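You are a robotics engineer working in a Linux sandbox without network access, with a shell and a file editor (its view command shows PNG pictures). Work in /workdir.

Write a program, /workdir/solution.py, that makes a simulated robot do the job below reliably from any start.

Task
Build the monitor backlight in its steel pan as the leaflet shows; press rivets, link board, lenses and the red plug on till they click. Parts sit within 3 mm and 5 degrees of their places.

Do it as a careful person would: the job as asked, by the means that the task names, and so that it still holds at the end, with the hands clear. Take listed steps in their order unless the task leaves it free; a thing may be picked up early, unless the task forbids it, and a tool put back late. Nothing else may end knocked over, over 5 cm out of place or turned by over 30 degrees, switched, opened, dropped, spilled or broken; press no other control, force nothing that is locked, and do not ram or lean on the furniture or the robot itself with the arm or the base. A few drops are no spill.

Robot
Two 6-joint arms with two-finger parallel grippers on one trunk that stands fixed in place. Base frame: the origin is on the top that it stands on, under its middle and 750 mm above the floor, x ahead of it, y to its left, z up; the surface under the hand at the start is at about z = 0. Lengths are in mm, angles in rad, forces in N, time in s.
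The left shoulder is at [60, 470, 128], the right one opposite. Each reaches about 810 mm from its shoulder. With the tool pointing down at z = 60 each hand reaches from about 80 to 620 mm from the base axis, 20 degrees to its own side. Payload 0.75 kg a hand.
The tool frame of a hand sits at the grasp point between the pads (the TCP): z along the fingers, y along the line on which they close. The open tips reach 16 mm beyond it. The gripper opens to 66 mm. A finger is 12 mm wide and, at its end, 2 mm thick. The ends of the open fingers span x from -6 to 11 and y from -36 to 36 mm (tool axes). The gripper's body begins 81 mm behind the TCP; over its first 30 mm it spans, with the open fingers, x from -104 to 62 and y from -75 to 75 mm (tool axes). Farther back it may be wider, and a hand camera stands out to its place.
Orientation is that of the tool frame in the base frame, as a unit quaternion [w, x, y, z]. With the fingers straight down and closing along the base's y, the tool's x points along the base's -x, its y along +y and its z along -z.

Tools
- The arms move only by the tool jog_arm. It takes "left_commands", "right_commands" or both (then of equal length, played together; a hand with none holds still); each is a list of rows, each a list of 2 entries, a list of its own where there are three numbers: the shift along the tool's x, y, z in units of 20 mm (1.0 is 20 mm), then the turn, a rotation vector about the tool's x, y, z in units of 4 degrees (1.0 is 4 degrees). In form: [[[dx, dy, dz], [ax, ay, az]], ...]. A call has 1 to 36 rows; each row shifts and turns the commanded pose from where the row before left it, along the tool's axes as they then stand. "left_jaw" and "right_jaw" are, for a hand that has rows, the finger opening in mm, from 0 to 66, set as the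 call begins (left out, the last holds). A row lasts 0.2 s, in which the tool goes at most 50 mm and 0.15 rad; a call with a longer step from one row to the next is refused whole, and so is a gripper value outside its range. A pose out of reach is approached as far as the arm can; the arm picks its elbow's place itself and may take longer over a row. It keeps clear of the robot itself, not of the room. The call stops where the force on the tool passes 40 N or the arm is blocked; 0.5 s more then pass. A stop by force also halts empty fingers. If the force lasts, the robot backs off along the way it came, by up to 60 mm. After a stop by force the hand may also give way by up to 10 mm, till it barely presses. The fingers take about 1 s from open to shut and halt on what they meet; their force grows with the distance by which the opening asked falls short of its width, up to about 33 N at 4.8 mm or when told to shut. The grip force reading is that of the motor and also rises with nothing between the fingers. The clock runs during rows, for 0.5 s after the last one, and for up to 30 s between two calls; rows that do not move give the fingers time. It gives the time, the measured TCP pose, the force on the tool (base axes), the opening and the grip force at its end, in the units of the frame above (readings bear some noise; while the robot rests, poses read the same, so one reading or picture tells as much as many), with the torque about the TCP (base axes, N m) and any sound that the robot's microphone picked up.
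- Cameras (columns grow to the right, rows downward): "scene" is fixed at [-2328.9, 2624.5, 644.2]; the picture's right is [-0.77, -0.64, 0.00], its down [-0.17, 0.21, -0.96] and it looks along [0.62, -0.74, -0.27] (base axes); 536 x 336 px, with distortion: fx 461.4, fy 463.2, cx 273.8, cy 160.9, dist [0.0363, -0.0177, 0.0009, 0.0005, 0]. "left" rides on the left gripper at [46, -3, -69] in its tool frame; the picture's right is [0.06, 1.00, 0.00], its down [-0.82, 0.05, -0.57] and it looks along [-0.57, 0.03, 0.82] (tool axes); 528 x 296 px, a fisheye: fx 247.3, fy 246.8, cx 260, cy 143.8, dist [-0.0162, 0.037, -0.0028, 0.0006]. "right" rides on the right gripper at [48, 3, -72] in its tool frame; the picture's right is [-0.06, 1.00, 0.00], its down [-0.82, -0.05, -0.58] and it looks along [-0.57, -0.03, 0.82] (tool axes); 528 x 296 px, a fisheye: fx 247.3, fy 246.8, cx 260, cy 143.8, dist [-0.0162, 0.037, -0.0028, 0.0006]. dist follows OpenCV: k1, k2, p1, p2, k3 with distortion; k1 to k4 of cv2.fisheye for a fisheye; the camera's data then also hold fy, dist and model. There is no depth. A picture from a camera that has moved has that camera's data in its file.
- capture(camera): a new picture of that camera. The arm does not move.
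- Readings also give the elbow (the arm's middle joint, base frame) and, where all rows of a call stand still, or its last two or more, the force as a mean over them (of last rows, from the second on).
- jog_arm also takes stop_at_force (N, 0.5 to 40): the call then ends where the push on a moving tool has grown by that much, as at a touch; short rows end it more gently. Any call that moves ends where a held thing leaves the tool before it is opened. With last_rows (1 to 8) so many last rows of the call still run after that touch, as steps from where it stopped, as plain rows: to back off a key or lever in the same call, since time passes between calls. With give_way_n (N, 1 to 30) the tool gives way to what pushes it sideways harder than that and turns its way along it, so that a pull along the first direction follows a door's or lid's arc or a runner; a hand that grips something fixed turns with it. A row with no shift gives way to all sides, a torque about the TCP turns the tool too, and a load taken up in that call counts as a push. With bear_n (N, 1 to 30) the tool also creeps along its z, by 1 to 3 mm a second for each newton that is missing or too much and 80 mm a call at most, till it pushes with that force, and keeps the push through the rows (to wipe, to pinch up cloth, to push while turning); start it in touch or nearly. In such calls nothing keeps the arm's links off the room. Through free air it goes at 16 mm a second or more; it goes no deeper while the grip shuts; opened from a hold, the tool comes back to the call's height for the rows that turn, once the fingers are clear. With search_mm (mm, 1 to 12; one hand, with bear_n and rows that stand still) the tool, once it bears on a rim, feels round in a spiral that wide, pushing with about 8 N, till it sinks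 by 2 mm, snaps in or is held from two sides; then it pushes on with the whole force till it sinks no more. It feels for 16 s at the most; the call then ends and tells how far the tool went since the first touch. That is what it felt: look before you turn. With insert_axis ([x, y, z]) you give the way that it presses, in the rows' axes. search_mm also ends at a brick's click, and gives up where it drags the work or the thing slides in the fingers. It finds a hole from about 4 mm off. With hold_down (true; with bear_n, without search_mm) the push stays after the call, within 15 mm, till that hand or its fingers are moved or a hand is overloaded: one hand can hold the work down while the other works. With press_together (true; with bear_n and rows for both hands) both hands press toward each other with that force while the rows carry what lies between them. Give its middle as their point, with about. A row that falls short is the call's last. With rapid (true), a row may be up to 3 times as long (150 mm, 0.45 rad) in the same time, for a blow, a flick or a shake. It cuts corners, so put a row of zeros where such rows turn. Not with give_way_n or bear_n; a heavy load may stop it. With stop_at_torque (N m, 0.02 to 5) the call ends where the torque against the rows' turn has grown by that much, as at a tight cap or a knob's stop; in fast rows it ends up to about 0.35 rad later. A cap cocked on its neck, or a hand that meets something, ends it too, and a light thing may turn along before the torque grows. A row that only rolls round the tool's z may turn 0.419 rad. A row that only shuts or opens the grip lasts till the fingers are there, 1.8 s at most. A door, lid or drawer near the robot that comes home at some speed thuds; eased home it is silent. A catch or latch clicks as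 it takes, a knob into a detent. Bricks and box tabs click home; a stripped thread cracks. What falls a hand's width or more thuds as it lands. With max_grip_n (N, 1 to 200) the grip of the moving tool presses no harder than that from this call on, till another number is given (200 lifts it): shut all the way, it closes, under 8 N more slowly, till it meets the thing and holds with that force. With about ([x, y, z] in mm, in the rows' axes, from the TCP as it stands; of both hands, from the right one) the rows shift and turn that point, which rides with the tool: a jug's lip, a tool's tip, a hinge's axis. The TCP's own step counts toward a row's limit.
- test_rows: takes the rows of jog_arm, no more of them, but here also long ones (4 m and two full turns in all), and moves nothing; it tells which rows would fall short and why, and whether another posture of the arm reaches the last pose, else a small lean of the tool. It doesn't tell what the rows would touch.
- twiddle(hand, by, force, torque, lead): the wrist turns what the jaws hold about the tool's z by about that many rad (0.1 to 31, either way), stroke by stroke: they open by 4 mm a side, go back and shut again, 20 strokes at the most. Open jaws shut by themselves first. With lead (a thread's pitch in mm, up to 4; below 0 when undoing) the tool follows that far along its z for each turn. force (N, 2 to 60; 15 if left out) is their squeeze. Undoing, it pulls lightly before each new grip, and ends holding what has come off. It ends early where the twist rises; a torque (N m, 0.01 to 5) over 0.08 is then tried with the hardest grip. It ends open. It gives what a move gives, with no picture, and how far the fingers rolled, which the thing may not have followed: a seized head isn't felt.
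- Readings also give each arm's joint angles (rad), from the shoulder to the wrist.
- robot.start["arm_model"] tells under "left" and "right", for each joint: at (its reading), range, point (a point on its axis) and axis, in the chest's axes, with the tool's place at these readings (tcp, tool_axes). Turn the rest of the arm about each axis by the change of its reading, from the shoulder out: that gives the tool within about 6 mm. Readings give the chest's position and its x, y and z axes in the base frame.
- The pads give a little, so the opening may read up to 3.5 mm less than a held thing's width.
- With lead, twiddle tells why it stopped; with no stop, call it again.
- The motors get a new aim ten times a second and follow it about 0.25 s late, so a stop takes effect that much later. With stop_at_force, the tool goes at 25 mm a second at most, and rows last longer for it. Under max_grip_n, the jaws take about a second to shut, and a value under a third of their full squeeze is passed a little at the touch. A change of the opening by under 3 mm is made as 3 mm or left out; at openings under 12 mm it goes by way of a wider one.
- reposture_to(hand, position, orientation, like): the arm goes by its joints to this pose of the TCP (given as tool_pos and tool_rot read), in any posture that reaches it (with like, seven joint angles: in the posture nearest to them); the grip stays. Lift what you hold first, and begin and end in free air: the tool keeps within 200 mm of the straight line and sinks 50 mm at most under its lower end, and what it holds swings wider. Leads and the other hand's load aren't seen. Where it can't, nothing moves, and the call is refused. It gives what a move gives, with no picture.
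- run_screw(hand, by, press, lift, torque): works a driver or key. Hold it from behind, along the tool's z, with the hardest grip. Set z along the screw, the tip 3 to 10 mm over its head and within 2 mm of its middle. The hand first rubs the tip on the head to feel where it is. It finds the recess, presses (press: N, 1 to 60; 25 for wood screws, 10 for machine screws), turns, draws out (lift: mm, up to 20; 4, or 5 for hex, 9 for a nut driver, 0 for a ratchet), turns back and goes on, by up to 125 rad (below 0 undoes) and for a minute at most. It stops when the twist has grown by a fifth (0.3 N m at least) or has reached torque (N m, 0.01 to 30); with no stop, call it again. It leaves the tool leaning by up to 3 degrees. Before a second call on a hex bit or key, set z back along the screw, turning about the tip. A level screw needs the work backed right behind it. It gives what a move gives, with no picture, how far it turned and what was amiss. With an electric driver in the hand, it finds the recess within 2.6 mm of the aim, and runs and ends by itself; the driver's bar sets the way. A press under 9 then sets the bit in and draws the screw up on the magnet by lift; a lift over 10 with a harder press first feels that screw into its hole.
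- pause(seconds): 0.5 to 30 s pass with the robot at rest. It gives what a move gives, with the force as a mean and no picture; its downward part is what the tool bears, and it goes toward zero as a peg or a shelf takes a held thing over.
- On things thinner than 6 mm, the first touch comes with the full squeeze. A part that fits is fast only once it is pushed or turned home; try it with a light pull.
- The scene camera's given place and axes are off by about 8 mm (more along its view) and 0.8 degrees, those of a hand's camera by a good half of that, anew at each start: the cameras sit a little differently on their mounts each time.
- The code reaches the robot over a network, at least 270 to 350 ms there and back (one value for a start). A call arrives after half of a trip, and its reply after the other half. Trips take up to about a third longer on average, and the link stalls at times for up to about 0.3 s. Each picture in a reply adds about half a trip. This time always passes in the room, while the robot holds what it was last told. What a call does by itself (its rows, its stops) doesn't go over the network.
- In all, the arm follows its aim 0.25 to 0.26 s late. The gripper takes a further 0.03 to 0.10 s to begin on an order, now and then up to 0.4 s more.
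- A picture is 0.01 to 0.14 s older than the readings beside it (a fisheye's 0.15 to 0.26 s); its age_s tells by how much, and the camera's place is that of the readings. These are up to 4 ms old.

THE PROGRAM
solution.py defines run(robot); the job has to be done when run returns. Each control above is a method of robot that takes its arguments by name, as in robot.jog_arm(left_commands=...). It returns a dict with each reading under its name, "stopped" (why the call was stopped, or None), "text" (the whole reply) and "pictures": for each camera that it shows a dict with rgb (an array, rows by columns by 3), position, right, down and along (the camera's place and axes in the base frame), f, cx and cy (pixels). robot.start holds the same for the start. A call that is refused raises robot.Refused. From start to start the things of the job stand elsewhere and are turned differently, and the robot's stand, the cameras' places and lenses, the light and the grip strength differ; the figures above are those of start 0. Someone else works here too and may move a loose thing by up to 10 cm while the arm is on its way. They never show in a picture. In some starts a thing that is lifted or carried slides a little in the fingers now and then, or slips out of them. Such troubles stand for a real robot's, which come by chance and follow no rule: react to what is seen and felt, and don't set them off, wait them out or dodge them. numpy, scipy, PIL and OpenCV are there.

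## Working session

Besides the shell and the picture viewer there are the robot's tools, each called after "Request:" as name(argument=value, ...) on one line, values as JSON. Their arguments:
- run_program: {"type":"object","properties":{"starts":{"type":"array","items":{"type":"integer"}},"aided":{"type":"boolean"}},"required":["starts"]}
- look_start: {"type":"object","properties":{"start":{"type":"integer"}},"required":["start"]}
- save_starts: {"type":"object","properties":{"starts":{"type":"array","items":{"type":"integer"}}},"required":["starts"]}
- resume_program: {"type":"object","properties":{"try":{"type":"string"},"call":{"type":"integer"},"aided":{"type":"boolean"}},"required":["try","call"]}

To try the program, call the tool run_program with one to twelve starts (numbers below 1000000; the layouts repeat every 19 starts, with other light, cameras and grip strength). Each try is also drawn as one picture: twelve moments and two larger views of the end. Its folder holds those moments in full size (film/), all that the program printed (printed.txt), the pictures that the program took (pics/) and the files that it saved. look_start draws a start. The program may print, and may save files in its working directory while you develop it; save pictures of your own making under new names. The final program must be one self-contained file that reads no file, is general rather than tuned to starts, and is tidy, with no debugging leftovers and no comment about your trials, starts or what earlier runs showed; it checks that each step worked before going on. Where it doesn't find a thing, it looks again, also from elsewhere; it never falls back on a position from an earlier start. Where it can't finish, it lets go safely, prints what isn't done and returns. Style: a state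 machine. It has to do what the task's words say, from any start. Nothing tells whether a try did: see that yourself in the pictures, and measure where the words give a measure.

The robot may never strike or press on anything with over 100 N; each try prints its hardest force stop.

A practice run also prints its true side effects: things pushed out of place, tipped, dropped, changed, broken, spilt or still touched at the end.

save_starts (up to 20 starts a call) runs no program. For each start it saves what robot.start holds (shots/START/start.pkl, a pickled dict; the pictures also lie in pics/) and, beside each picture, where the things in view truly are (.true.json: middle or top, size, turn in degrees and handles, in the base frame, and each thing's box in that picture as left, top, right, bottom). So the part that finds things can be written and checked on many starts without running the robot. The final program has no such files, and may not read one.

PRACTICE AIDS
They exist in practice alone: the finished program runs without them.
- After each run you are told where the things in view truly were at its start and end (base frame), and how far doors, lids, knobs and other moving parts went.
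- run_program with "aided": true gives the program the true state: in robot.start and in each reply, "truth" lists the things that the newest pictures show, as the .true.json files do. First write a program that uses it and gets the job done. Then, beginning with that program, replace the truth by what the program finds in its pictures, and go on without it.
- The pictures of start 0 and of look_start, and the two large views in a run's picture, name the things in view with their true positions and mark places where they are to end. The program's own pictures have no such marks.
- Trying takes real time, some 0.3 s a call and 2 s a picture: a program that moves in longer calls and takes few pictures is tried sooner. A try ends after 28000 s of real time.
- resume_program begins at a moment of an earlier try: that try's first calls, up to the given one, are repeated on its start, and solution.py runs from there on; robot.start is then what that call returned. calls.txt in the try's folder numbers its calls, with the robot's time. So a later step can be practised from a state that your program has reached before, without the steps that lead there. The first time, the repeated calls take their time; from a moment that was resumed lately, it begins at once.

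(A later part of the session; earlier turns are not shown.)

```bash
cd /workdir && cat ed.py build.py lg.sh src/head.txt && cat src/a_math.py src/c_shapes.py
```

```text
def sub(f,a,b,n=1):
    f='/workdir/src/'+[x for x in __import__('os').listdir('/workdir/src') if x.startswith(f+'_')][0] if len(f)==1 else f
    s=open(f).read(); assert s.count(a)>=1,(f,a); assert n==0 or s.count(a)==1,('many',f,a); open(f,'w').write(s.replace(a,b))
def between(f,a,b,new):
    f='/workdir/src/'+[x for x in __import__('os').listdir('/workdir/src') if x.startswith(f+'_')][0] if len(f)==1 else f
    s=open(f).read(); i=s.index(a); j=s.index(b,i) if b else len(s); open(f,'w').write(s[:i]+new+s[j:])
"""src/*.py -> final.py (copy it to solution.py for unaided tries)"""
import ast,glob,re
out=open('/workdir/src/head.txt').read()
for f in sorted(glob.glob('/workdir/src/[a-z]_*.py')):
    text=open(f).read(); lines=text.split('\n'); drop=set()
    for n in ast.walk(ast.parse(text)):
        if (isinstance(n,ast.Expr) and isinstance(n.value,ast.Call) and getattr(n.value.func,'id','')=='note'
            or isinstance(n,ast.FunctionDef) and n.name=='note' or isinstance(n,ast.ImportFrom) and n.names[0].name=='*'):
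            drop|=set(range(n.lineno-1,n.end_lineno))
    out+='\n'.join(l for i,l in enumerate(lines) if i not in drop).strip('\n')+'\n\n\n'
out=out.rstrip('\n')+'\n'
open('/workdir/final.py','w').write(out); compile(out,'final','exec')
print(len(out.split('\n')),'lines; long:',[i+1 for i,l in enumerate(out.split('\n')) if len(l)>120])
# lg.sh run start fromword towords : condensed log
awk -v a="$3" -v b="$4" '$0~a{f=1} b!=""&&$0~b{f=0} f' runs/$1_start$2/log.txt | grep -v "^CHOOSE\|    pan \|    hand \|cord end\|    load ([^0]\|load (0, [13]\|load (0, 0, [-3]" | sed -e 's/  */ /g; s/\[ /[/g; s/ \]/]/g; s/ cpu [0-9.]*//; s/ t=[0-9.]*//; s/ False$//' | awk '/^[A-Z][A-Z]/{printf "\n%s",$0;next}{printf " |%s",$0}' | cut -c1-${W:-420}; echo
"""Builds the monitor backlight in its pan: two light bars, two rivets, the link board, six lenses, the red plug.

The hand cameras find the kit and the parts by fitting their shapes to the edges in the pictures; the same fits
calibrate the arms. A state machine (class Job, at the end) then takes one seat after the other: it looks at a part,
grasps it, measures it over its seat, feels it in, and pushes till it clicks. Lengths are in mm, forces in N.
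"""
import copy
from enum import Enum, auto

import cv2
import numpy as np
from scipy.sparse import coo_matrix
from scipy.sparse.csgraph import connected_components
from scipy.spatial import ConvexHull
from scipy.spatial.transform import Rotation

# ---------------------------------------------------------------- rigid motions

DEG = np.pi / 180
EX, EY, EZ = np.eye(3)


def unit(v):
    v = np.asarray(v, float)
    return v / (np.linalg.norm(v, axis=-1, keepdims=True) + 1e-12)


def norm(v):
    return float(np.linalg.norm(v))


def merit_of(entry):
    return entry[0]


def rot(vector):
    return cv2.Rodrigues(np.array(vector, float))[0]


def rotvec(matrix):
    return Rotation.from_matrix(matrix[:3, :3]).as_rotvec()


def pose(position=(0, 0, 0), rotation=None):
    rotation = np.eye(3) if rotation is None else rotation
    out = np.zeros(np.broadcast_shapes(np.shape(position)[:-1], rotation.shape[:-2]) + (4, 4))
    out[..., :3, :3], out[..., :3, 3], out[..., 3, 3] = rotation, position, 1
    return out


def inv(frame):
    return pose(-frame[:3, :3].T @ frame[:3, 3], frame[:3, :3].T)


def apply(frame, points):
    return np.asarray(points, float) @ frame[:3, :3].T + frame[:3, 3]


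def exp6(twist):
    return pose(twist[:3], rot(twist[3:]))


def log6(frame):
    return np.r_[frame[:3, 3], rotvec(frame)]


def shifted(frame, offset):
    return pose(frame[..., :3, 3] + offset, frame[..., :3, :3])


def wrap(angle, period=2 * np.pi):
    return (angle + period / 2) % period - period / 2


def about(axis, angle):
    """Rotations about the x (0), y (1) or z (2) axis."""
    a, b = (axis + 1) % 3, (axis + 2) % 3
    out = np.zeros(np.shape(angle) + (3, 3))
    out[..., axis, axis] = 1
    out[..., a, a] = out[..., b, b] = np.cos(angle)
    out[..., b, a] = np.sin(angle)
    out[..., a, b] = -out[..., b, a]
    return out


def turned(axis, angle):
    return pose(rotation=about(axis, angle))


def pointing(heading, lean=0.0):
    """A tool that points down, turned about the vertical, then leaning so that its camera looks steeper."""
    return about(2, heading) @ np.diag([-1.0, 1, -1]) @ about(1, lean)


def spread_out(frames, points):
    """The points as each of several frames carries them."""
    return points @ np.swapaxes(frames[..., :3, :3], -1, -2) + frames[..., None, :3, 3]


def line(start, end, step=30.0):
    """Poses on the straight way from one pose to another, without the first."""
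    shift, turn = end[:3, 3] - start[:3, 3], rotvec(inv(start) @ end)
    count = int(np.ceil(max(norm(shift) / step, norm(turn) / 0.12) - 1e-6))
    return [pose(start[:3, 3] + shift * k / count, start[:3, :3] @ rot(turn * k / count)) for k in range(1, count + 1)]


def note(*words):
    print("   ", *(round(float(w), 2) if isinstance(w, (float, np.floating)) else w for w in words))
from b_vision import *
# ---------------------------------------------------------------- shapes (mm)
# The kit's frame has its origin on the table under the pan's middle, x away from the robot, y to its left.

BOARD_TOP, BOARD_X, BOARD_Y = 7.0, 160.0, 320.0
RIB_X, RIB_TOP, BAR_LEVEL = 34.0, 13.8, 15.0
PIN_Y, BOSS_Y, BLADE_Y = 70.0, -88.0, 92.0
LED_YS = (46.0, -6.0, -58.0)
REST_YS, REST_TOP = (185.0, 250.0), 15.0
RIVET_HOLDERS, PLUG_HOLDER, HOLDER_TOP = ((-20.0, -250.0), (-20.0, -200.0)), (122.1, 0.0), 15.7


def kit_shape():
    """What is fixed: table, board, the pan's jig and the holders."""
    top = BOARD_TOP
    solids = [box((-330, 600), (-600, 700), (-5, 0), "table", False),
              box((-BOARD_X, BOARD_X), (-BOARD_Y, BOARD_Y), (0, top), "board"),
              peg(140, -300, 6, top - 0.1, top + 0.2, "line"),
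              box((113.1, 131.1), (-12.8, 12.8), (top, HOLDER_TOP), "pink"),
              box((119.4, 124.8), (-6.5, 6.5), (HOLDER_TOP - 0.1, HOLDER_TOP + 0.02), "hole")]
    for x, y in RIVET_HOLDERS:
        solids += [box((x - 8.8, x + 8.8), (y - 8.8, y + 8.8), (top, HOLDER_TOP), "pink"),
                   box((x - 2.4, x + 2.4), (y - 2.4, y + 2.4), (HOLDER_TOP - 0.1, HOLDER_TOP + 0.02), "hole")]
    for s in (-1, 1):
        solids += [box((s * 68.9, s * 80.7), (-91.9, 91.9), (top, 15.6), "cream"),
                   box((-50.9, 50.9), (s * 115.9, s * 127.6), (top, 15.6), "cream"),
                   box((s * 152.5, s * 153.4), (-312, 312), (top - 0.1, top + 0.02), "line"),
                   box((-152, 152), (s * 312.5, s * 313.4), (top - 0.1, top + 0.02), "line")]
        solids += [box((s * 46, s * 54), (y - 15, y + 15), (top, REST_TOP), "pink") for y in REST_YS]
    return solids


def pan_shape():
    """The pan, which has a millimetre of play in its jig."""
    top, floor, rim = BOARD_TOP, 10.5, 18.3
    solids = [box((-67, 67), (-114, 114), (top, floor), "steel", False),
              peg(0, BLADE_Y, 3.9, floor, 18.2, "cream"), peg(0, BLADE_Y, 1.6, 18.2, 23.8, "cream"),
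              box((-5.65, 5.65), (-90, -50), (floor - 0.1, floor + 0.02), "white"),
              box((54.2, 65.6), (59.3, 80.6), (floor, 25.6), "black")]
    for s in (-1, 1):
        for heights, tracked in (((floor, rim), True), ((top, floor), False)):
            solids += [box((s * 65.85, s * 68), (-115, 115), heights, "steel", tracked),
                       box((-68, 68), (s * 112.85, s * 115), heights, "steel", tracked)]
        x = s * RIB_X
        solids += [box((x - 5.5, x + 5.5), (-83, 99.4), (floor, RIB_TOP), "steel"),
                   peg(x, BOSS_Y, 5.5, floor, RIB_TOP, "steel"),
                   peg(x, BOSS_Y, 1.9, RIB_TOP - 0.1, RIB_TOP + 0.02, "hole"),
                   peg(x, PIN_Y, 1.7, RIB_TOP, 21.3, "steel")]
    return solids


def bar_shape():
    """Origin under its middle, y toward the brass blade."""
    solids = [box((-9.2, 9.2), (-100, 100), (0, 3), "white"),
              box((-2.9, 2.9), (BLADE_Y - 1.1, BLADE_Y + 1.1), (3, 8.5), "brass")]
    solids += [peg(0, y, 2.1, 2.9, 3.02, "hole") for y in (PIN_Y, BOSS_Y)]
    for y in LED_YS:
        solids += [peg(0, y, 3.85, 3, 5.1, "white"), box((-1.6, 1.6), (y - 1.6, y + 1.6), (6, 6.12), "yellow")]
    return solids


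def rivet_shape():
    """Origin under the head, z up through it."""
    return [peg(0, 0, 5.8, 0, 9, "black"), lathe(0, 0, [(1.6, -7), (2.2, -6), (2.2, 0)], "black")]


def link_shape():
    """Origin under the middle of the green board, x along it, z toward the plug's socket."""
    solids = [box((-44, 44), (-8, 8), (0, 1.9), "green"), box((-9.1, 9.1), (-5.4, 5.4), (1.9, 9.8), "cream"),
              box((-6.5, 6.5), (-2.7, 2.7), (9.7, 9.82), "hole"), peg(0, 0, 4.7, -6.9, 0, "cream")]
    return solids + [box((x - 6.1, x + 6.1), (-4.5, 4.5), (-7, 0), "cream") for x in (-RIB_X, RIB_X)]


def lens_shape():
    """Origin in the middle of its flat side, which has the hole; z toward the dome."""
    return [lathe(0, 0, [(8.4, 0), (8.4, 7.3), (7.9, 8.0), (6.5, 9.0), (3.5, 10)], "lens"),
            peg(0, 0, 4.15, -0.02, 0.1, "lens")]


def plug_shape():
    """Origin where the nose leaves the body, z away from the nose, x toward the cord."""
    return [box((-8.9, 8.9), (-5.5, 5.5), (0, 12.7), "red"), box((-6.1, 6.1), (-2.1, 2.1), (-6.8, 0), "cream")]


def finger_shape():
    """The finger on the +y side, shut. Origin between the fingers' ends, axes those of the tool."""
    def block(profile, ys):
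        return [(x, y, z) for x, z in profile for y in ys]
    waist = block(((12.8, -40), (-19.2, -40)), (3.93, 19.4))
    return [Solid(block(((4.95, 0), (-4.95, 0)), (-0.05, 1.6)) + waist, "finger"),
            Solid(waist + block(((19, -56), (-31, -71)), (5, 24)), "finger", False),
            Solid(block(((18, -54), (24, -58), (26, -64), (24, -72), (16, -100), (-30, -100), (-31, -71)), (5, 27)),
                  "finger", False),
            Solid(block(((14, -73), (-28, -73), (14, -110), (-28, -110)), (7, 42)), "finger", False)]


KIT, FINGER = kit_shape(), finger_shape()
OTHER_FINGER = [Solid(s.points * [1, -1, 1], "finger", s.tracked) for s in FINGER]


def fingers(opening):
    return [(FINGER, pose((0, opening / 2, 0))), (OTHER_FINGER, pose((0, -opening / 2, 0)))]
```

```bash
cd /workdir && cat src/b_vision.py
```

```text
from a_math import *
# ---------------------------------------------------------------- seeing: solids, rays, edges

# Typical colour of a lit surface (red, green, blue) and how much its brightness may vary.
PAINTS = {
    "any": (130, 120, 110, 0.9), "table": (180, 172, 168, 0.25), "board": (62, 61, 67, 0.2),
    "steel": (150, 154, 160, 0.3), "cream": (228, 215, 198, 0.2), "white": (238, 226, 214, 0.15),
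    "brass": (190, 150, 75, 0.4), "yellow": (235, 190, 90, 0.2), "hole": (35, 33, 33, 0.7),
    "pink": (215, 148, 155, 0.25), "green": (52, 112, 50, 0.3), "red": (195, 52, 42, 0.25),
    "lens": (155, 168, 176, 0.25), "black": (30, 29, 28, 0.35), "finger": (32, 30, 27, 0.35),
    "line": (190, 188, 188, 0.3),
}
PAINT_NAMES = list(PAINTS)
TO_YUV = np.array([[0.33, 0.42, 0.25], [0.6, -0.6, 0.0], [0.3, 0.3, -0.6]])
PAINT_RGB = np.array([p[:3] for p in PAINTS.values()], float)
PAINT_YUV = PAINT_RGB @ TO_YUV.T
PAINT_SPREAD = np.array([p[3] for p in PAINTS.values()])


def is_red(rgb):
    return rgb[..., 1] + 12 < 0.52 * (rgb[..., 0] + 12)


class Solid:
    """A convex body. Faces that meet at a shallow angle count as one smooth surface."""

    def __init__(self, points, paint, tracked=True):
        self.points, self.paint = np.array(points, float), PAINT_NAMES.index(paint)
        hull = ConvexHull(self.points)
        key = np.round(hull.equations * [300, 300, 300, 20] + 0.137).astype(int)
        _, first, plane_of = np.unique(key, axis=0, return_index=True, return_inverse=True)
        self.planes, plane_of = hull.equations[first], plane_of.ravel()
        self.edges = np.array([[*np.delete(tri, k), plane_of[i], plane_of[j]]
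                               for i, tri in enumerate(hull.simplices)
                               for k, j in enumerate(hull.neighbors[i])
                               if i < j and plane_of[i] != plane_of[j]])
        a, b = self.edges[:, 2], self.edges[:, 3]
        self.sharp = np.sum(self.planes[a, :3] * self.planes[b, :3], 1) < 0.8
        links = coo_matrix((np.ones((~self.sharp).sum()), (a[~self.sharp], b[~self.sharp])),
                           shape=(len(first),) * 2)
        self.surface = connected_components(links, directed=False)[1]
        self.centre = (self.points.min(0) + self.points.max(0)) / 2
        self.radius = np.linalg.norm(self.points - self.centre, axis=1).max()
        self.bulk, self.tracked = 0.62 * hull.volume ** (1 / 3), tracked        # the radius of a ball as large

    def distance(self, points):
        """About how far outside of it the points are."""
        return (points @ self.planes[:, :3].T + self.planes[:, 3]).max(-1)


def box(xs, ys, zs, paint, tracked=True):
    return Solid([(x, y, z) for x in xs for y in ys for z in zs], paint, tracked)


def lathe(x, y, outline, paint, tracked=True, sides=20):
    """An upright body of revolution; outline lists (radius, height)."""
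    turn = (np.arange(sides) + 0.5) * 2 * np.pi / sides
    grow = 1 + (np.pi / sides) ** 2 / 3
    return Solid([(x + grow * r * np.cos(t), y + grow * r * np.sin(t), z) for r, z in outline for t in turn],
                 paint, tracked)


def peg(x, y, radius, low, high, paint, tracked=True):
    return lathe(x, y, [(radius, low), (radius, high)], paint, tracked)


class Picture:
    """A fisheye picture; frame is the camera's pose in the frame that things are given in."""

    def __init__(self, data):
        self.focal = np.array([data["f"], data.get("fy", data["f"])], float)
        self.centre = np.array([data["cx"], data["cy"]], float)
        self.dist = np.array(data["dist"], float)[:4]
        self.rgb = np.array(data["rgb"], np.float32)
        self.yuv = self.rgb @ TO_YUV.T.astype(np.float32)
        self.size = np.array(self.rgb.shape[1::-1])
        self.frame = np.eye(4)
        self.own = []           # (solids, pose in the camera) of the fingers and what they hold
        self.hiding = []        # (solids, pose) of the other hand
        self.blur = 1.0

    def tint(self, factors):
        self.rgb = self.rgb * np.float32(factors)
        self.yuv = self.rgb @ TO_YUV.T.astype(np.float32)

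    def without_cord(self):
        """A copy in which all that is red is filled in from its surroundings."""
        clear, red = copy.copy(self), cv2.dilate(np.uint8(is_red(self.rgb)), np.ones((5, 5)))
        filled = cv2.inpaint(np.uint8(np.clip(self.rgb, 0, 255)), red, 2, cv2.INPAINT_NS)
        clear.rgb = np.where(red[..., None], filled, self.rgb)
        clear.tint(1)
        return clear

    def bend(self, angle):
        t, k = angle * angle, self.dist
        return angle * (1 + t * (k[0] + t * (k[1] + t * (k[2] + t * k[3]))))

    def project(self, points):
        local = apply(inv(self.frame), points)
        off = np.hypot(local[..., 0], local[..., 1]) + 1e-9
        angle = np.minimum(np.arctan2(off, local[..., 2]), 1.6)
        return local[..., :2] * (self.bend(angle) / off)[..., None] * self.focal + self.centre

    def flow(self, points, pivot):
        """How the points' pixels move with each part of a twist in the frame pivot."""
        local, steps = apply(inv(pivot), points), np.repeat([0.05, 5e-4], 3)
        moved = self.project(np.array([apply(pivot @ exp6(twist), local) for twist in np.r_[np.diag(steps), [[0] * 6]]]))
        return np.moveaxis(moved[:6] - moved[6], 0, -1) / steps

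    def rays(self, pixels):
        flat = (np.asarray(pixels, float) - self.centre) / self.focal
        off = np.hypot(flat[..., 0], flat[..., 1]) + 1e-9
        table = np.linspace(0, 1.6, 400)
        angle = np.interp(off, self.bend(table), table)
        local = np.concatenate([flat * (np.sin(angle) / off)[..., None], np.cos(angle)[..., None]], -1)
        return local @ self.frame[:3, :3].T

    def on_level(self, pixels, height):
        """Where these pixels' rays meet a level plane."""
        rays, eye = self.rays(pixels), self.frame[:3, 3]
        return eye + rays * ((height - eye[2]) / np.minimum(rays[..., 2], -1e-3))[..., None]

    def inside(self, pixels, margin=2.0):
        return (np.all((pixels > margin) & (pixels < self.size - 1 - margin), -1)
                & (np.linalg.norm(pixels - self.centre, axis=-1) < 1.08 * self.focal[0] - margin))

    def sample(self, pixels, image=None):
        pixels = np.asarray(pixels, np.float32)
        return cv2.remap(self.yuv if image is None else image, pixels[..., 0], pixels[..., 1],
                         cv2.INTER_LINEAR, borderMode=cv2.BORDER_REPLICATE)

    def grid(self, step):
        """Evenly spread pixels, rows by columns."""
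        return np.stack(np.meshgrid(*(np.arange(step // 2, n, step) for n in self.size)), -1).astype(float)

    def balance(self, things):
        """Takes out the camera's brightness and colour cast, by the board and the table."""
        pixels = self.grid(9).reshape(-1, 2)
        pixels = pixels[self.inside(pixels)]
        near, _, paint, normal = cast(self.frame[:3, 3], self.rays(pixels), things + self.riders())
        seen, ratios = self.sample(pixels[None], self.rgb)[0], []
        for name, share in (("board", 1), ("table", 3)):
            mine = (paint == PAINT_NAMES.index(name)) & (normal[:, 2] > 0.9) & (near > 1 / 450)
            ratios.append((np.array(PAINTS[name][:3]) / (seen[mine] + 1))[::share])
        ratios = np.vstack(ratios)
        if len(ratios) < 30:
            return None
        level = ratios.mean(1, keepdims=True)
        factors = np.median(ratios / level, 0) * np.median(level)
        self.tint(factors)
        return factors

    def riders(self):
        return [(solids, self.frame @ place) for solids, place in self.own] + self.hiding


def cast(eye, rays, things):
    """For each ray the nearest surface: 1/distance, a number for the surface, its paint, its normal."""
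    rays = np.ascontiguousarray(rays, np.float32)
    near = np.zeros(len(rays), np.float32)
    label, paint, normal = np.zeros(len(rays), int), np.zeros(len(rays), int), np.tile(EZ, (len(rays), 1))
    for number, (solids, place) in enumerate(things):
        origin = apply(inv(place), eye)
        local = (place[:3, :3].T.astype(np.float32) @ rays.T)
        for count, solid in enumerate(solids):
            to = solid.centre - origin
            reach = to @ to - solid.radius ** 2
            some = (np.flatnonzero(to.astype(np.float32) @ local > np.sqrt(reach)) if reach > 0
                    else np.arange(len(rays)))
            height = solid.planes[:, :3] @ origin + solid.planes[:, 3]
            front = height > 0
            if not len(some) or not front.any():
                continue
            slopes = (-solid.planes[:, :3] / np.where(np.abs(height) < 1e-6, -1e-6, height)[:, None])
            part = local[:, some]
            entries = slopes[front].astype(np.float32) @ part
            entry = entries.min(0)
            hit = (entry > near[some]) & (entry >= (slopes[~front].astype(np.float32) @ part).max(0))
            plane = np.flatnonzero(front)[entries[:, hit].argmin(0)]
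            some = some[hit]
            near[some], paint[some] = entry[hit], solid.paint
            label[some] = (number + 1) * 100000 + count * 100 + solid.surface[plane] % 100
            normal[some] = solid.planes[plane, :3] @ place[:3, :3].T
    return near, label, paint, normal


def edge_points(picture, things, spacing):
    """Points along the sharp edges and outlines of the things, with the edges' directions."""
    eye, found = picture.frame[:3, 3], []
    for number, (solids, place) in enumerate(things):
        origin = apply(inv(place), eye)
        for count, solid in enumerate(solids):
            if solid.tracked:
                front = solid.planes[:, :3] @ origin + solid.planes[:, 3] > 0
                a, b = front[solid.edges[:, 2]], front[solid.edges[:, 3]]
                ends = solid.edges[(a != b) | (a & solid.sharp), :2]
                found.append(np.c_[apply(place, solid.points[ends]).reshape(-1, 6), ends,
                                   np.full((len(ends), 2), (number, count))])
    found = np.vstack(found)
    start, step = found[:, :3], found[:, 3:6] - found[:, :3]
    length = np.linalg.norm(step, axis=1)
    foot = np.clip(np.sum((eye - start) * step, 1) / length ** 2, 0, 1)
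    share = length * picture.focal[0] / np.linalg.norm(start + foot[:, None] * step - eye, axis=1) / spacing
    share = np.minimum(share, 70)
    total = np.r_[0, np.cumsum(share)]
    marks = np.arange(0.5, total[-1])
    edge = np.searchsorted(total, marks) - 1
    along = (marks - total[edge]) / share[edge]
    return start[edge] + along[:, None] * step[edge], unit(step[edge]), np.c_[found[edge, 6:], along]


class Profiles:
    """Short lines across the expected edges, each with how well the picture fits at every shift."""
    HALF, FINE, RUNS = 4, 3, 6

    def __init__(self, picture, moving, fixed, reach, spacing, most, coarse=1):
        eye, things = picture.frame[:3, 3], list(moving) + list(fixed) + picture.riders()
        points, directions, source = edge_points(picture, moving, spacing)
        pixels = picture.project(points)
        tangent = picture.project(points + 0.2 * directions) - pixels
        distance = np.linalg.norm(points - eye, axis=1)
        keep = np.flatnonzero(picture.inside(pixels, self.HALF * coarse)
                              & (np.linalg.norm(tangent, axis=1) * distance > 0.04 * picture.focal[0]))
        near = cast(eye, unit(points[keep] - eye), things)[0]
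        keep = keep[near * (distance[keep] - 0.6) < 1]
        keep = keep[np.linspace(0, len(keep) - 1, min(most, len(keep))).astype(int)]
        self.picture, self.points, self.pixels, self.source = picture, points[keep], pixels[keep], source[keep]
        tangent = unit(tangent[keep])
        self.normals = tangent[:, ::-1] * [1, -1]
        self.shifts = np.arange(-2 * reach, 2 * reach + 1) * 0.5 * coarse
        self.cost = np.zeros((0, len(self.shifts)))
        if len(keep):
            self.compare(things, tangent, reach, coarse)

    def compare(self, things, tangent, reach, coarse):
        picture, count, half = self.picture, len(self.points), self.HALF
        fine = (np.arange(-(half + 2) * self.FINE, (half + 2) * self.FINE) + 0.5) / self.FINE
        lines = self.pixels[:, None] + coarse * fine[:, None] * self.normals[:, None]
        _, label, paint, normal = cast(picture.frame[:3, 3], picture.rays(lines).reshape(-1, 3), things)
        label, paint, up = (v.reshape(count, -1) for v in (label, paint, normal[:, 2]))
        run = np.c_[np.zeros(count, int), np.cumsum(label[:, 1:] != label[:, :-1], 1)]
        member = np.minimum(run, self.RUNS - 1)[..., None] == np.arange(self.RUNS)
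        blur = picture.blur if coarse == 1 else np.hypot(picture.blur / coarse, 0.6)
        kernel = np.exp(-0.5 * ((np.arange(-half, half + 1)[:, None] - fine) / blur) ** 2)
        mix = (kernel / kernel.sum(1, keepdims=True)) @ member
        rows, first = np.arange(count)[:, None], member.argmax(1)
        paint, side = paint[rows, first], np.clip(1 - up[rows, first], 0, 1) * (paint[rows, first] > 0)
        colour = PAINT_YUV[paint] * (1 - 0.4 * side)[..., None]
        spread = PAINT_SPREAD[paint] + 0.25 * side
        image = picture.yuv if coarse == 1 else cv2.GaussianBlur(picture.yuv, (0, 0), 0.6 * coarse)
        steps = np.arange(-2 * (half + reach), 2 * (half + reach) + 1) * 0.5 * coarse
        lines = self.pixels[:, None] + steps[:, None] * self.normals[:, None]
        seen = sum(picture.sample(lines + k * coarse * tangent[:, None], image) for k in (-1, 0, 1)) / 3
        window = np.arange(len(self.shifts)) + 2 * np.arange(2 * half + 1)[:, None]
        level = np.maximum(seen[:, window[:, 2 * reach], 0].mean(1), 20)
        slope = np.linspace(-1, 1, 2 * half + 1)
        misfit = 0
        for channel in range(3):
            mean = (mix @ colour[..., channel, None])
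            own = spread * np.abs(colour[..., channel]) + (4 + 0.07 * colour[..., 0] if channel else 3)
            tint = (mix @ colour[..., 0, None]) * (0.1 if channel else 0)
            noise = (1.2 + 0.012 * level)[:, None, None] ** 2
            cover = ((mix * own[:, None] ** 2) @ mix.transpose(0, 2, 1) + 0.1 * mean * mean.transpose(0, 2, 1)
                     + tint * tint.transpose(0, 2, 1) + noise * (np.eye(len(slope)) + np.outer(slope, slope)))
            miss = seen[:, window, channel] - mean
            misfit = misfit + np.sum(miss * np.linalg.solve(cover, miss), 1)
        self.misfit = misfit
        self.cost = 5.0 * np.log1p(misfit / 12)
        self.cost -= self.cost.min(1, keepdims=True)

    def measure(self, expected, leeway):
        """Each line's edge position near the expected one, and how much it is to be trusted."""
        shifts, rows = self.shifts, np.arange(len(self.cost))
        pull = self.cost + 0.5 * ((shifts - expected[:, None]) / leeway) ** 2
        best = np.clip(pull.argmin(1), 1, len(shifts) - 2)
        for _ in range(2):
            best = np.clip(best + np.stack([self.cost[rows, best + k] for k in (-1, 0, 1)]).argmin(0) - 1,
                           1, len(shifts) - 2)
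        a, b, c = (self.misfit[rows, best + k] for k in (-1, 0, 1))
        step, bend = shifts[1] - shifts[0], np.maximum(a - 2 * b + c, 1e-6)
        found = shifts[best] + step * np.clip(0.5 * (a - c) / bend, -1, 1)
        variance = step ** 2 * ((12 + b) / (5 * bend) + 0.2)
        weight = 1 / variance / (1 + (found - expected) ** 2 / (leeway ** 2 + variance)) ** 2
        return found, weight * (b <= np.minimum(a, c)) / (1 + 0.3 * self.cost[rows, best] + (b / 120) ** 2)


class Patch:
    """A picture around a point, to be compared pixel by pixel with how a part would look there."""
    # The light: on the background, its slopes and the part's shadow; on the part, by its normal; gloss; a tint.
    USUAL = np.array([1.1, 0, 0, -0.9, 0.35, -0.2, 0.13, 0.65, 25, 15, 0, 0, 0])
    WEIGHTS = np.diag(40 / np.array([0.1, 0.1, 0.1, 0.3, 0.12, 0.12, 0.1, 0.2, 10, 10, 0.05, 0.05, 0.05]) ** 2)
    SUN = unit((-0.3, 0.2, 1))

    def __init__(self, picture, middle, radius, things, fine):
        self.eye, self.fine = picture.frame[:3, 3], fine
        half = radius * picture.focal[0] / norm(middle - self.eye)
        step = max(half / (24 if fine else 15), 1)
        offsets = np.stack(np.meshgrid(*[np.arange(-int(half / step), int(half / step) + 1) * step] * 2), -1)
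        pixels, self.size = picture.project(middle).round() + offsets, len(offsets)
        self.rays, across = picture.rays(pixels).reshape(-1, 3), offsets.reshape(-1, 2) / half
        self.near, label, paint, normal = cast(self.eye, self.rays, things + picture.riders())
        self.points = self.eye + self.rays / np.maximum(self.near, 1e-3)[:, None]
        self.blur = np.hypot(picture.blur / step, 0.45)
        seen = picture.sample(pixels, cv2.GaussianBlur(picture.rgb, (0, 0), 0.45 * step))
        self.used = np.flatnonzero(picture.inside(pixels).ravel() & (np.linalg.norm(across, axis=1) < 1))
        behind = PAINT_RGB[paint] * (0.45 + 0.55 * np.clip(normal[:, 2:], 0, 1))
        for number in np.unique(label):
            mine = label == number
            behind[mine] = np.median(np.r_[seen.reshape(-1, 3)[mine], np.tile(behind[mine].mean(0), (20, 1))], 0)
        self.behind = np.float32(behind[..., None] * np.c_[np.ones(len(across)), across][:, None])
        level = seen.mean(-1)
        self.noise = (1.5 + 0.015 * level + 0.2 * np.hypot(*np.gradient(level))).reshape(-1, 1)[self.used]
        self.seen = self.detail(seen).reshape(-1, 3)[self.used] / self.noise
        self.empty = self.misfit([], np.eye(4))

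    def detail(self, image):
        """A fine patch plays down smooth shading, which is never quite as expected."""
        return image - np.float32(0.8) * cv2.GaussianBlur(image, (9, 9), 2.0) if self.fine else image

    def misfit(self, solids, place):
        """How badly the picture is explained with the part in this place, when the light is chosen well."""
        near, _, paint, normal = cast(self.eye, self.rays, [(solids, place)])
        mine, shadow = near > self.near, np.zeros(len(near))
        for solid in solids:
            to = apply(place, solid.centre) - self.points
            span = np.maximum(np.sum(to * to, 1), solid.bulk ** 2)
            shadow += solid.bulk ** 2 * np.maximum(to @ self.SUN, 0) ** 2 / span ** 2
        terms = np.zeros((len(near), 3, len(self.USUAL)), np.float32)
        terms[..., :3], terms[..., 3] = self.behind, self.behind[..., 0] * np.minimum(shadow, 1)[:, None]
        colour, normal, rays = PAINT_RGB[paint[mine], :, None], normal[mine], self.rays[mine]
        facing, up = -np.sum(normal * rays, 1), np.maximum(normal[:, 2:], 0)
        gloss = np.c_[(1 - facing) ** 2, np.maximum(rays[:, 2] + 2 * facing * normal[:, 2], 0) ** 10]
        terms[mine] = np.concatenate([0 * terms[mine, :, :4], colour * np.c_[up ** 0, normal * up][:, None],
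                                      colour ** 0 * gloss[:, None], colour * np.eye(3)], -1)
        terms = self.detail(cv2.GaussianBlur(terms.reshape(self.size, self.size, -1), (5, 5), self.blur)).reshape(terms.shape)
        terms, light = (terms[self.used] / self.noise[..., None]).reshape(-1, len(self.USUAL)), self.USUAL
        for leeway in (40, 8):
            miss = self.seen.ravel() - terms @ np.float32(light)
            rows = terms.T * np.repeat(1 / (1 + np.sum(miss.reshape(-1, 3) ** 2, 1) / leeway), 3)
            light = light + np.linalg.solve(rows @ terms + self.WEIGHTS,
                                            rows @ miss + self.WEIGHTS @ (self.USUAL - light))
        miss, odd = self.seen - (terms @ np.float32(light)).reshape(-1, 3), light - self.USUAL
        return np.sum(np.log1p(np.sum(miss ** 2, 1) / 4)) + odd @ self.WEIGHTS @ odd / 4

    def gain(self, solids, place):
        """How much better the picture is explained with the part than without."""
        return 3 * (self.empty - self.misfit(solids, place)) / (0.75 * self.size ** 2)


class Fit:
    """Moves things rigidly till their edges lie on those in the pictures.

    The motion is a twist in the frame pivot; sigma says how far each part of it may be expected to go.
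    Results: motion (to be applied from the left), spread (of the twist) and support (0 to 1).
    """

    def __init__(self, pictures, moving, fixed, pivot, sigma, stages, spacing=3.0, most=500):
        twist, prior = np.zeros(6), np.diag(1 / np.array(sigma, float) ** 2)
        self.support, self.count, information = 0.0, 0, prior
        for coarse, reach in stages:
            motion = pivot @ exp6(twist) @ inv(pivot)
            placed = [(solids, motion @ place) for solids, place in moving]
            self.lines = [Profiles(p, placed, fixed, reach, spacing * coarse, most, coarse) for p in pictures]
            self.lines = [lines for lines in self.lines if len(lines.points)]
            if not self.lines:
                break
            slopes = [np.sum(lines.picture.flow(lines.points, pivot @ exp6(twist)) * lines.normals[..., None], 1)
                      for lines in self.lines]
            joined, change = np.vstack(slopes), np.zeros(6)
            for leeway in np.geomspace(0.6 * reach, 0.45, 3 + reach) * coarse:
                found, weight = np.hstack([lines.measure(s @ change, leeway) for lines, s in zip(self.lines, slopes)])
                weight = weight / (1 + len(weight) / 100)
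                information = joined.T @ (joined * weight[:, None]) + prior
                change = np.linalg.solve(information, joined.T @ (weight * found) - prior @ twist)
            twist = twist + change
            self.found, self.weight, self.miss = found, weight, found - joined @ change
            self.count = len(found)
            self.support = float(np.mean((np.abs(self.miss) < 0.8 * coarse)
                                         & (weight * (1 + len(weight) / 100) * coarse ** 2 > 0.8)))
        self.twist, self.motion = twist, pivot @ exp6(twist) @ inv(pivot)
        self.cover = np.linalg.inv(information)
        self.spread = np.sqrt(np.diag(self.cover))
```

```bash
cd /workdir && cat t36.py; python3 t36.py 029 rivet 230 | head -50
```

```text
import re,glob,sys
kind=sys.argv[2]
for f in sorted(glob.glob(f'runs/{sys.argv[1]}_start*/log.txt')):
    s=f.split('start')[1].split('/')[0]; cur=None; out=''; 
    for l in open(f):
        l=re.sub(r'\[ +','[',re.sub(r' +',' ',l.strip()))
        if re.match(r'[A-Z]{3}',l):
            cur=l.split()
            if out and cur[0] not in('FIT',): print(out[:int(sys.argv[3])]); out=''
            continue
        if not cur or cur[1]!=kind: continue
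        num=lambda t:[float(v) for v in t.split()]
        br=re.findall(r'\[([^\]]*)\]',l)
        if l.startswith('plan'): lean=l.split()[1][0]+br[0].replace(' ','')
        if cur[0]=='ALIGN':
            if not out: out=f'{s} {cur[-2][2:]} {lean}'
            if l.startswith('watch'): out+=' w-' if 'inf' in l else ' W'
            if l.startswith('bearer'): out+=' off%.1f'%num(br[1])[0]
        if cur[0]=='FIT':
            if l.startswith('tap'): out+=' | %.1f,%.1f,%.1f'%tuple(num(br[1]))
            if l.startswith('push'): out+=' >%.1f%s'%(num(br[0])[2],'!' if 'True' in l else '')
57 125 r2,0 w- off-0.4 | -0.8,-0.3,3.5 >2.9 >2.8 >2.9 >-0.5
57 194 r-5,10 W off-1.4 | -0.7,0.0,5.5 >5.5 | -0.1,-1.1,3.9 >2.5 >2.4 >2.5 >-1.3
57 250 r0,10 W off-1.3 | -0.8,0.4,3.7 >3.6 >3.5 >3.6 >1.5
57 310 r41,-50 w- off-0.2 | -0.5,-0.1,3.4 >3.1 >2.7 >2.8 >0.8
57 376 r-52,40 w- off-0.5 | -0.2,0.7,3.1 >0.1 >-1.4 >-1.3 >-1.7
60 148 r41,-50 w- off0.7 | 0.1,-0.3,2.5 >1.1 >-0.1!
62 146 r41,-50 W off-0.9 | -0.7,-0.0,7.9 >4.5 >1.3!
62 209 r-48,40 W off0.1 | -1.4,0.4,5.8 >5.8 | 0.4,-0.4,2.4 >0.4 >0.2 >0.3 >-0.1!
64 130 l42,-50 W off0.7 | 0.9,-0.5,4.5 >2.0!
65 117 r-46,40 w- off0.7 | 0.3,-0.9,4.3 >-0.7 >-0.9 >-0.7 >-1.1
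65 157 r43,-50 w- off0.9 | 0.6,-0.5,1.6 >-0.4!
66 127 r41,-50 w- off0.0 | 0.9,-0.0,3.4 >0.3 >-0.9!
66 183 r42,-50 w- off-0.1 | 0.6,0.2,5.7 >0.4 >-0.2 >0.1 >-0.4
68 186 r42,-50 W off-0.7
68 264 r43,-50 W off-0.7
68 296 r42,-50 W off-0.7 | 0.4,-0.4,3.8 >3.3 >1.0 >1.1 >0.4!
68 354 r-53,40 w- off1.5 | 0.9,0.1,3.6 >3.5 >-1.0 >-0.8 >-1.1
71 168 r41,-50 W off0.0 | 1.9,-1.6,8.6 >8.8 | 0.2,-0.7,8.4 >8.7 | -0.8,2.2,8.2 >2.8 >2.1!
71 206 r42,-50 w- off-0.8 | -0.2,-0.1,5.8 >5.9 | 0.8,0.7,5.5 >5.8 | 1.3,-0.1,5.5 >5.8 | -0.5,-0.1,5.8 >5.9 | 0.8,0.1,5.8 >5.8
71 231 r42,-50 w- off-0.9 | 0.3,0.2,6.9 >7.0 | -1.4,-0.7,3.9 >4.1 >3.8 >3.5 >-0.3
71 264 r-7,0 w- off-1.1 | 0.8,0.2,5.3 >5.5 | -0.3,0.5,5.2 >5.2 >5.4 | -0.7,-1.3,5.1 >5.3 >5.3 >5.2 >2.9
71 344 l-14,-20 w- off-1.2
71 349 l-14,-20 w- off-1.5
71 354 l-14,-20 w- off-1.8
71 359 l-14,-20
71 382 l-11,-10 w- off-2.6
71 387 l-11,-10 w- off-2.7 | 0.2,0.1,5.9 >5.8 | -0.1,-0.5,6.1 >6.0 | 0.1,0.6,5.8 >5.8 | -1.2,-0.5,5.9 >5.8 | -0.2,-0.1,6.0 >5.9
71 412 l-11,-10 w- off-2.7 | 0.3,-0.3,6.2 >6.1 | -0.6,0.1,6.2 >6.1 | 1.0,0.8,6.2 >6.1 | 0.6,0.1,6.1 >6.0 | -0.8,1.0,6.1 >6.0
71 437 l-11,-10
71 465 r22,20 W off-2.6 | 3.6,-4.2,7.3 >7.4 | 0.2,0.4,7.2 >7.4 | -1.2,0.8,7.0 >7.2 | 2.5,-2.3,7.2 >7.4 | 2.3,-3.3,7.1 >7.4
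71 494 r22,20 W off-2.7 | 0.3,0.7,7.4 >7.6 | -0.7,1.0,7.4 >7.5 | -0.5,-0.2,7.5 >7.7 | -0.5,0.1,7.2 >7.5 | -0.5,-1.1,7.4 >7.6
71 523 r22,20 W off-2.6 | 1.5,-2.1,7.7 >7.8 | 0.2,1.3,7.9 >8.1 | 0.2,0.1,7.6 >7.7 | -1.3,0.4,7.6 >7.7 | -0.5,0.1,7.6 >7.7
72 121 r41,-50 w- off-0.6 | 0.9,-0.1,2.8 >0.3 >-0.6!
72 174 r41,-50 w- off-1.9 | 1.9,-2.9,6.5 >6.4 | -0.7,-0.4,3.5 >3.2 >2.3 >2.2 >-0.8
72 251 r39,-50 w- off-1.4 | 0.1,-0.1,1.6 >-1.2 >-1.7 >-1.8 >-2.2
72 331 l-8,-10 w- off-1.6
72 336 l-8,-10 w- off-1.8 | -0.0,0.1,2.9 >-0.4 >-0.6 >-0.5 >-0.7
72 365 l-12,-10 w- off-2.1 | 0.7,-1.0,3.9 >-1.2 >-1.7 >-1.7 >-2.2
72 399 r8,10 w- off-2.2 | 0.1,-0.4,3.2 >0.3 >-0.0 >-0.1 >-1.9
72 442 l-46,40 W off-1.7 | 0.8,0.0,5.0 >2.4 >-2.3 >-2.4 >-6.6
72 535 r40,-50 w- off-2.1
72 540 r40,-50 w- off-2.8
72 545 r40,-50 w- off-2.8
72 550 r40,-50
72 573 r-50,40 w- off-3.4
72 578 r-50,40 w- off-3.6
72 583 r-50,40 w- off-3.5 | -0.2,-0.3,4.0 >3.9 >2.6 >1.9 >-1.8
73 120 r40,-50 W off-1.2 | 0.6,0.3,7.5 >7.5 | -0.0,-0.6,7.7 >7.6 | 0.1,0.1,7.6 >7.5 | -0.6,0.6,7.6 >7.5 | -0.5,-0.4,7.5 >7.4
73 150 r40,-50 W off-1.8 | -0.1,0.5,7.8 >7.7 | 0.7,0.1,7.5 >7.4 | 0.2,-0.2,7.8 >7.7 | -0.1,-0.1,7.5 >7.4 | -1.2,-1.5,7.8 >7.7
73 179 r40,-50 W off-3.2 | 0.3,0.5,4.3 >4.2 >3.1 >2.7 >1.1
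```

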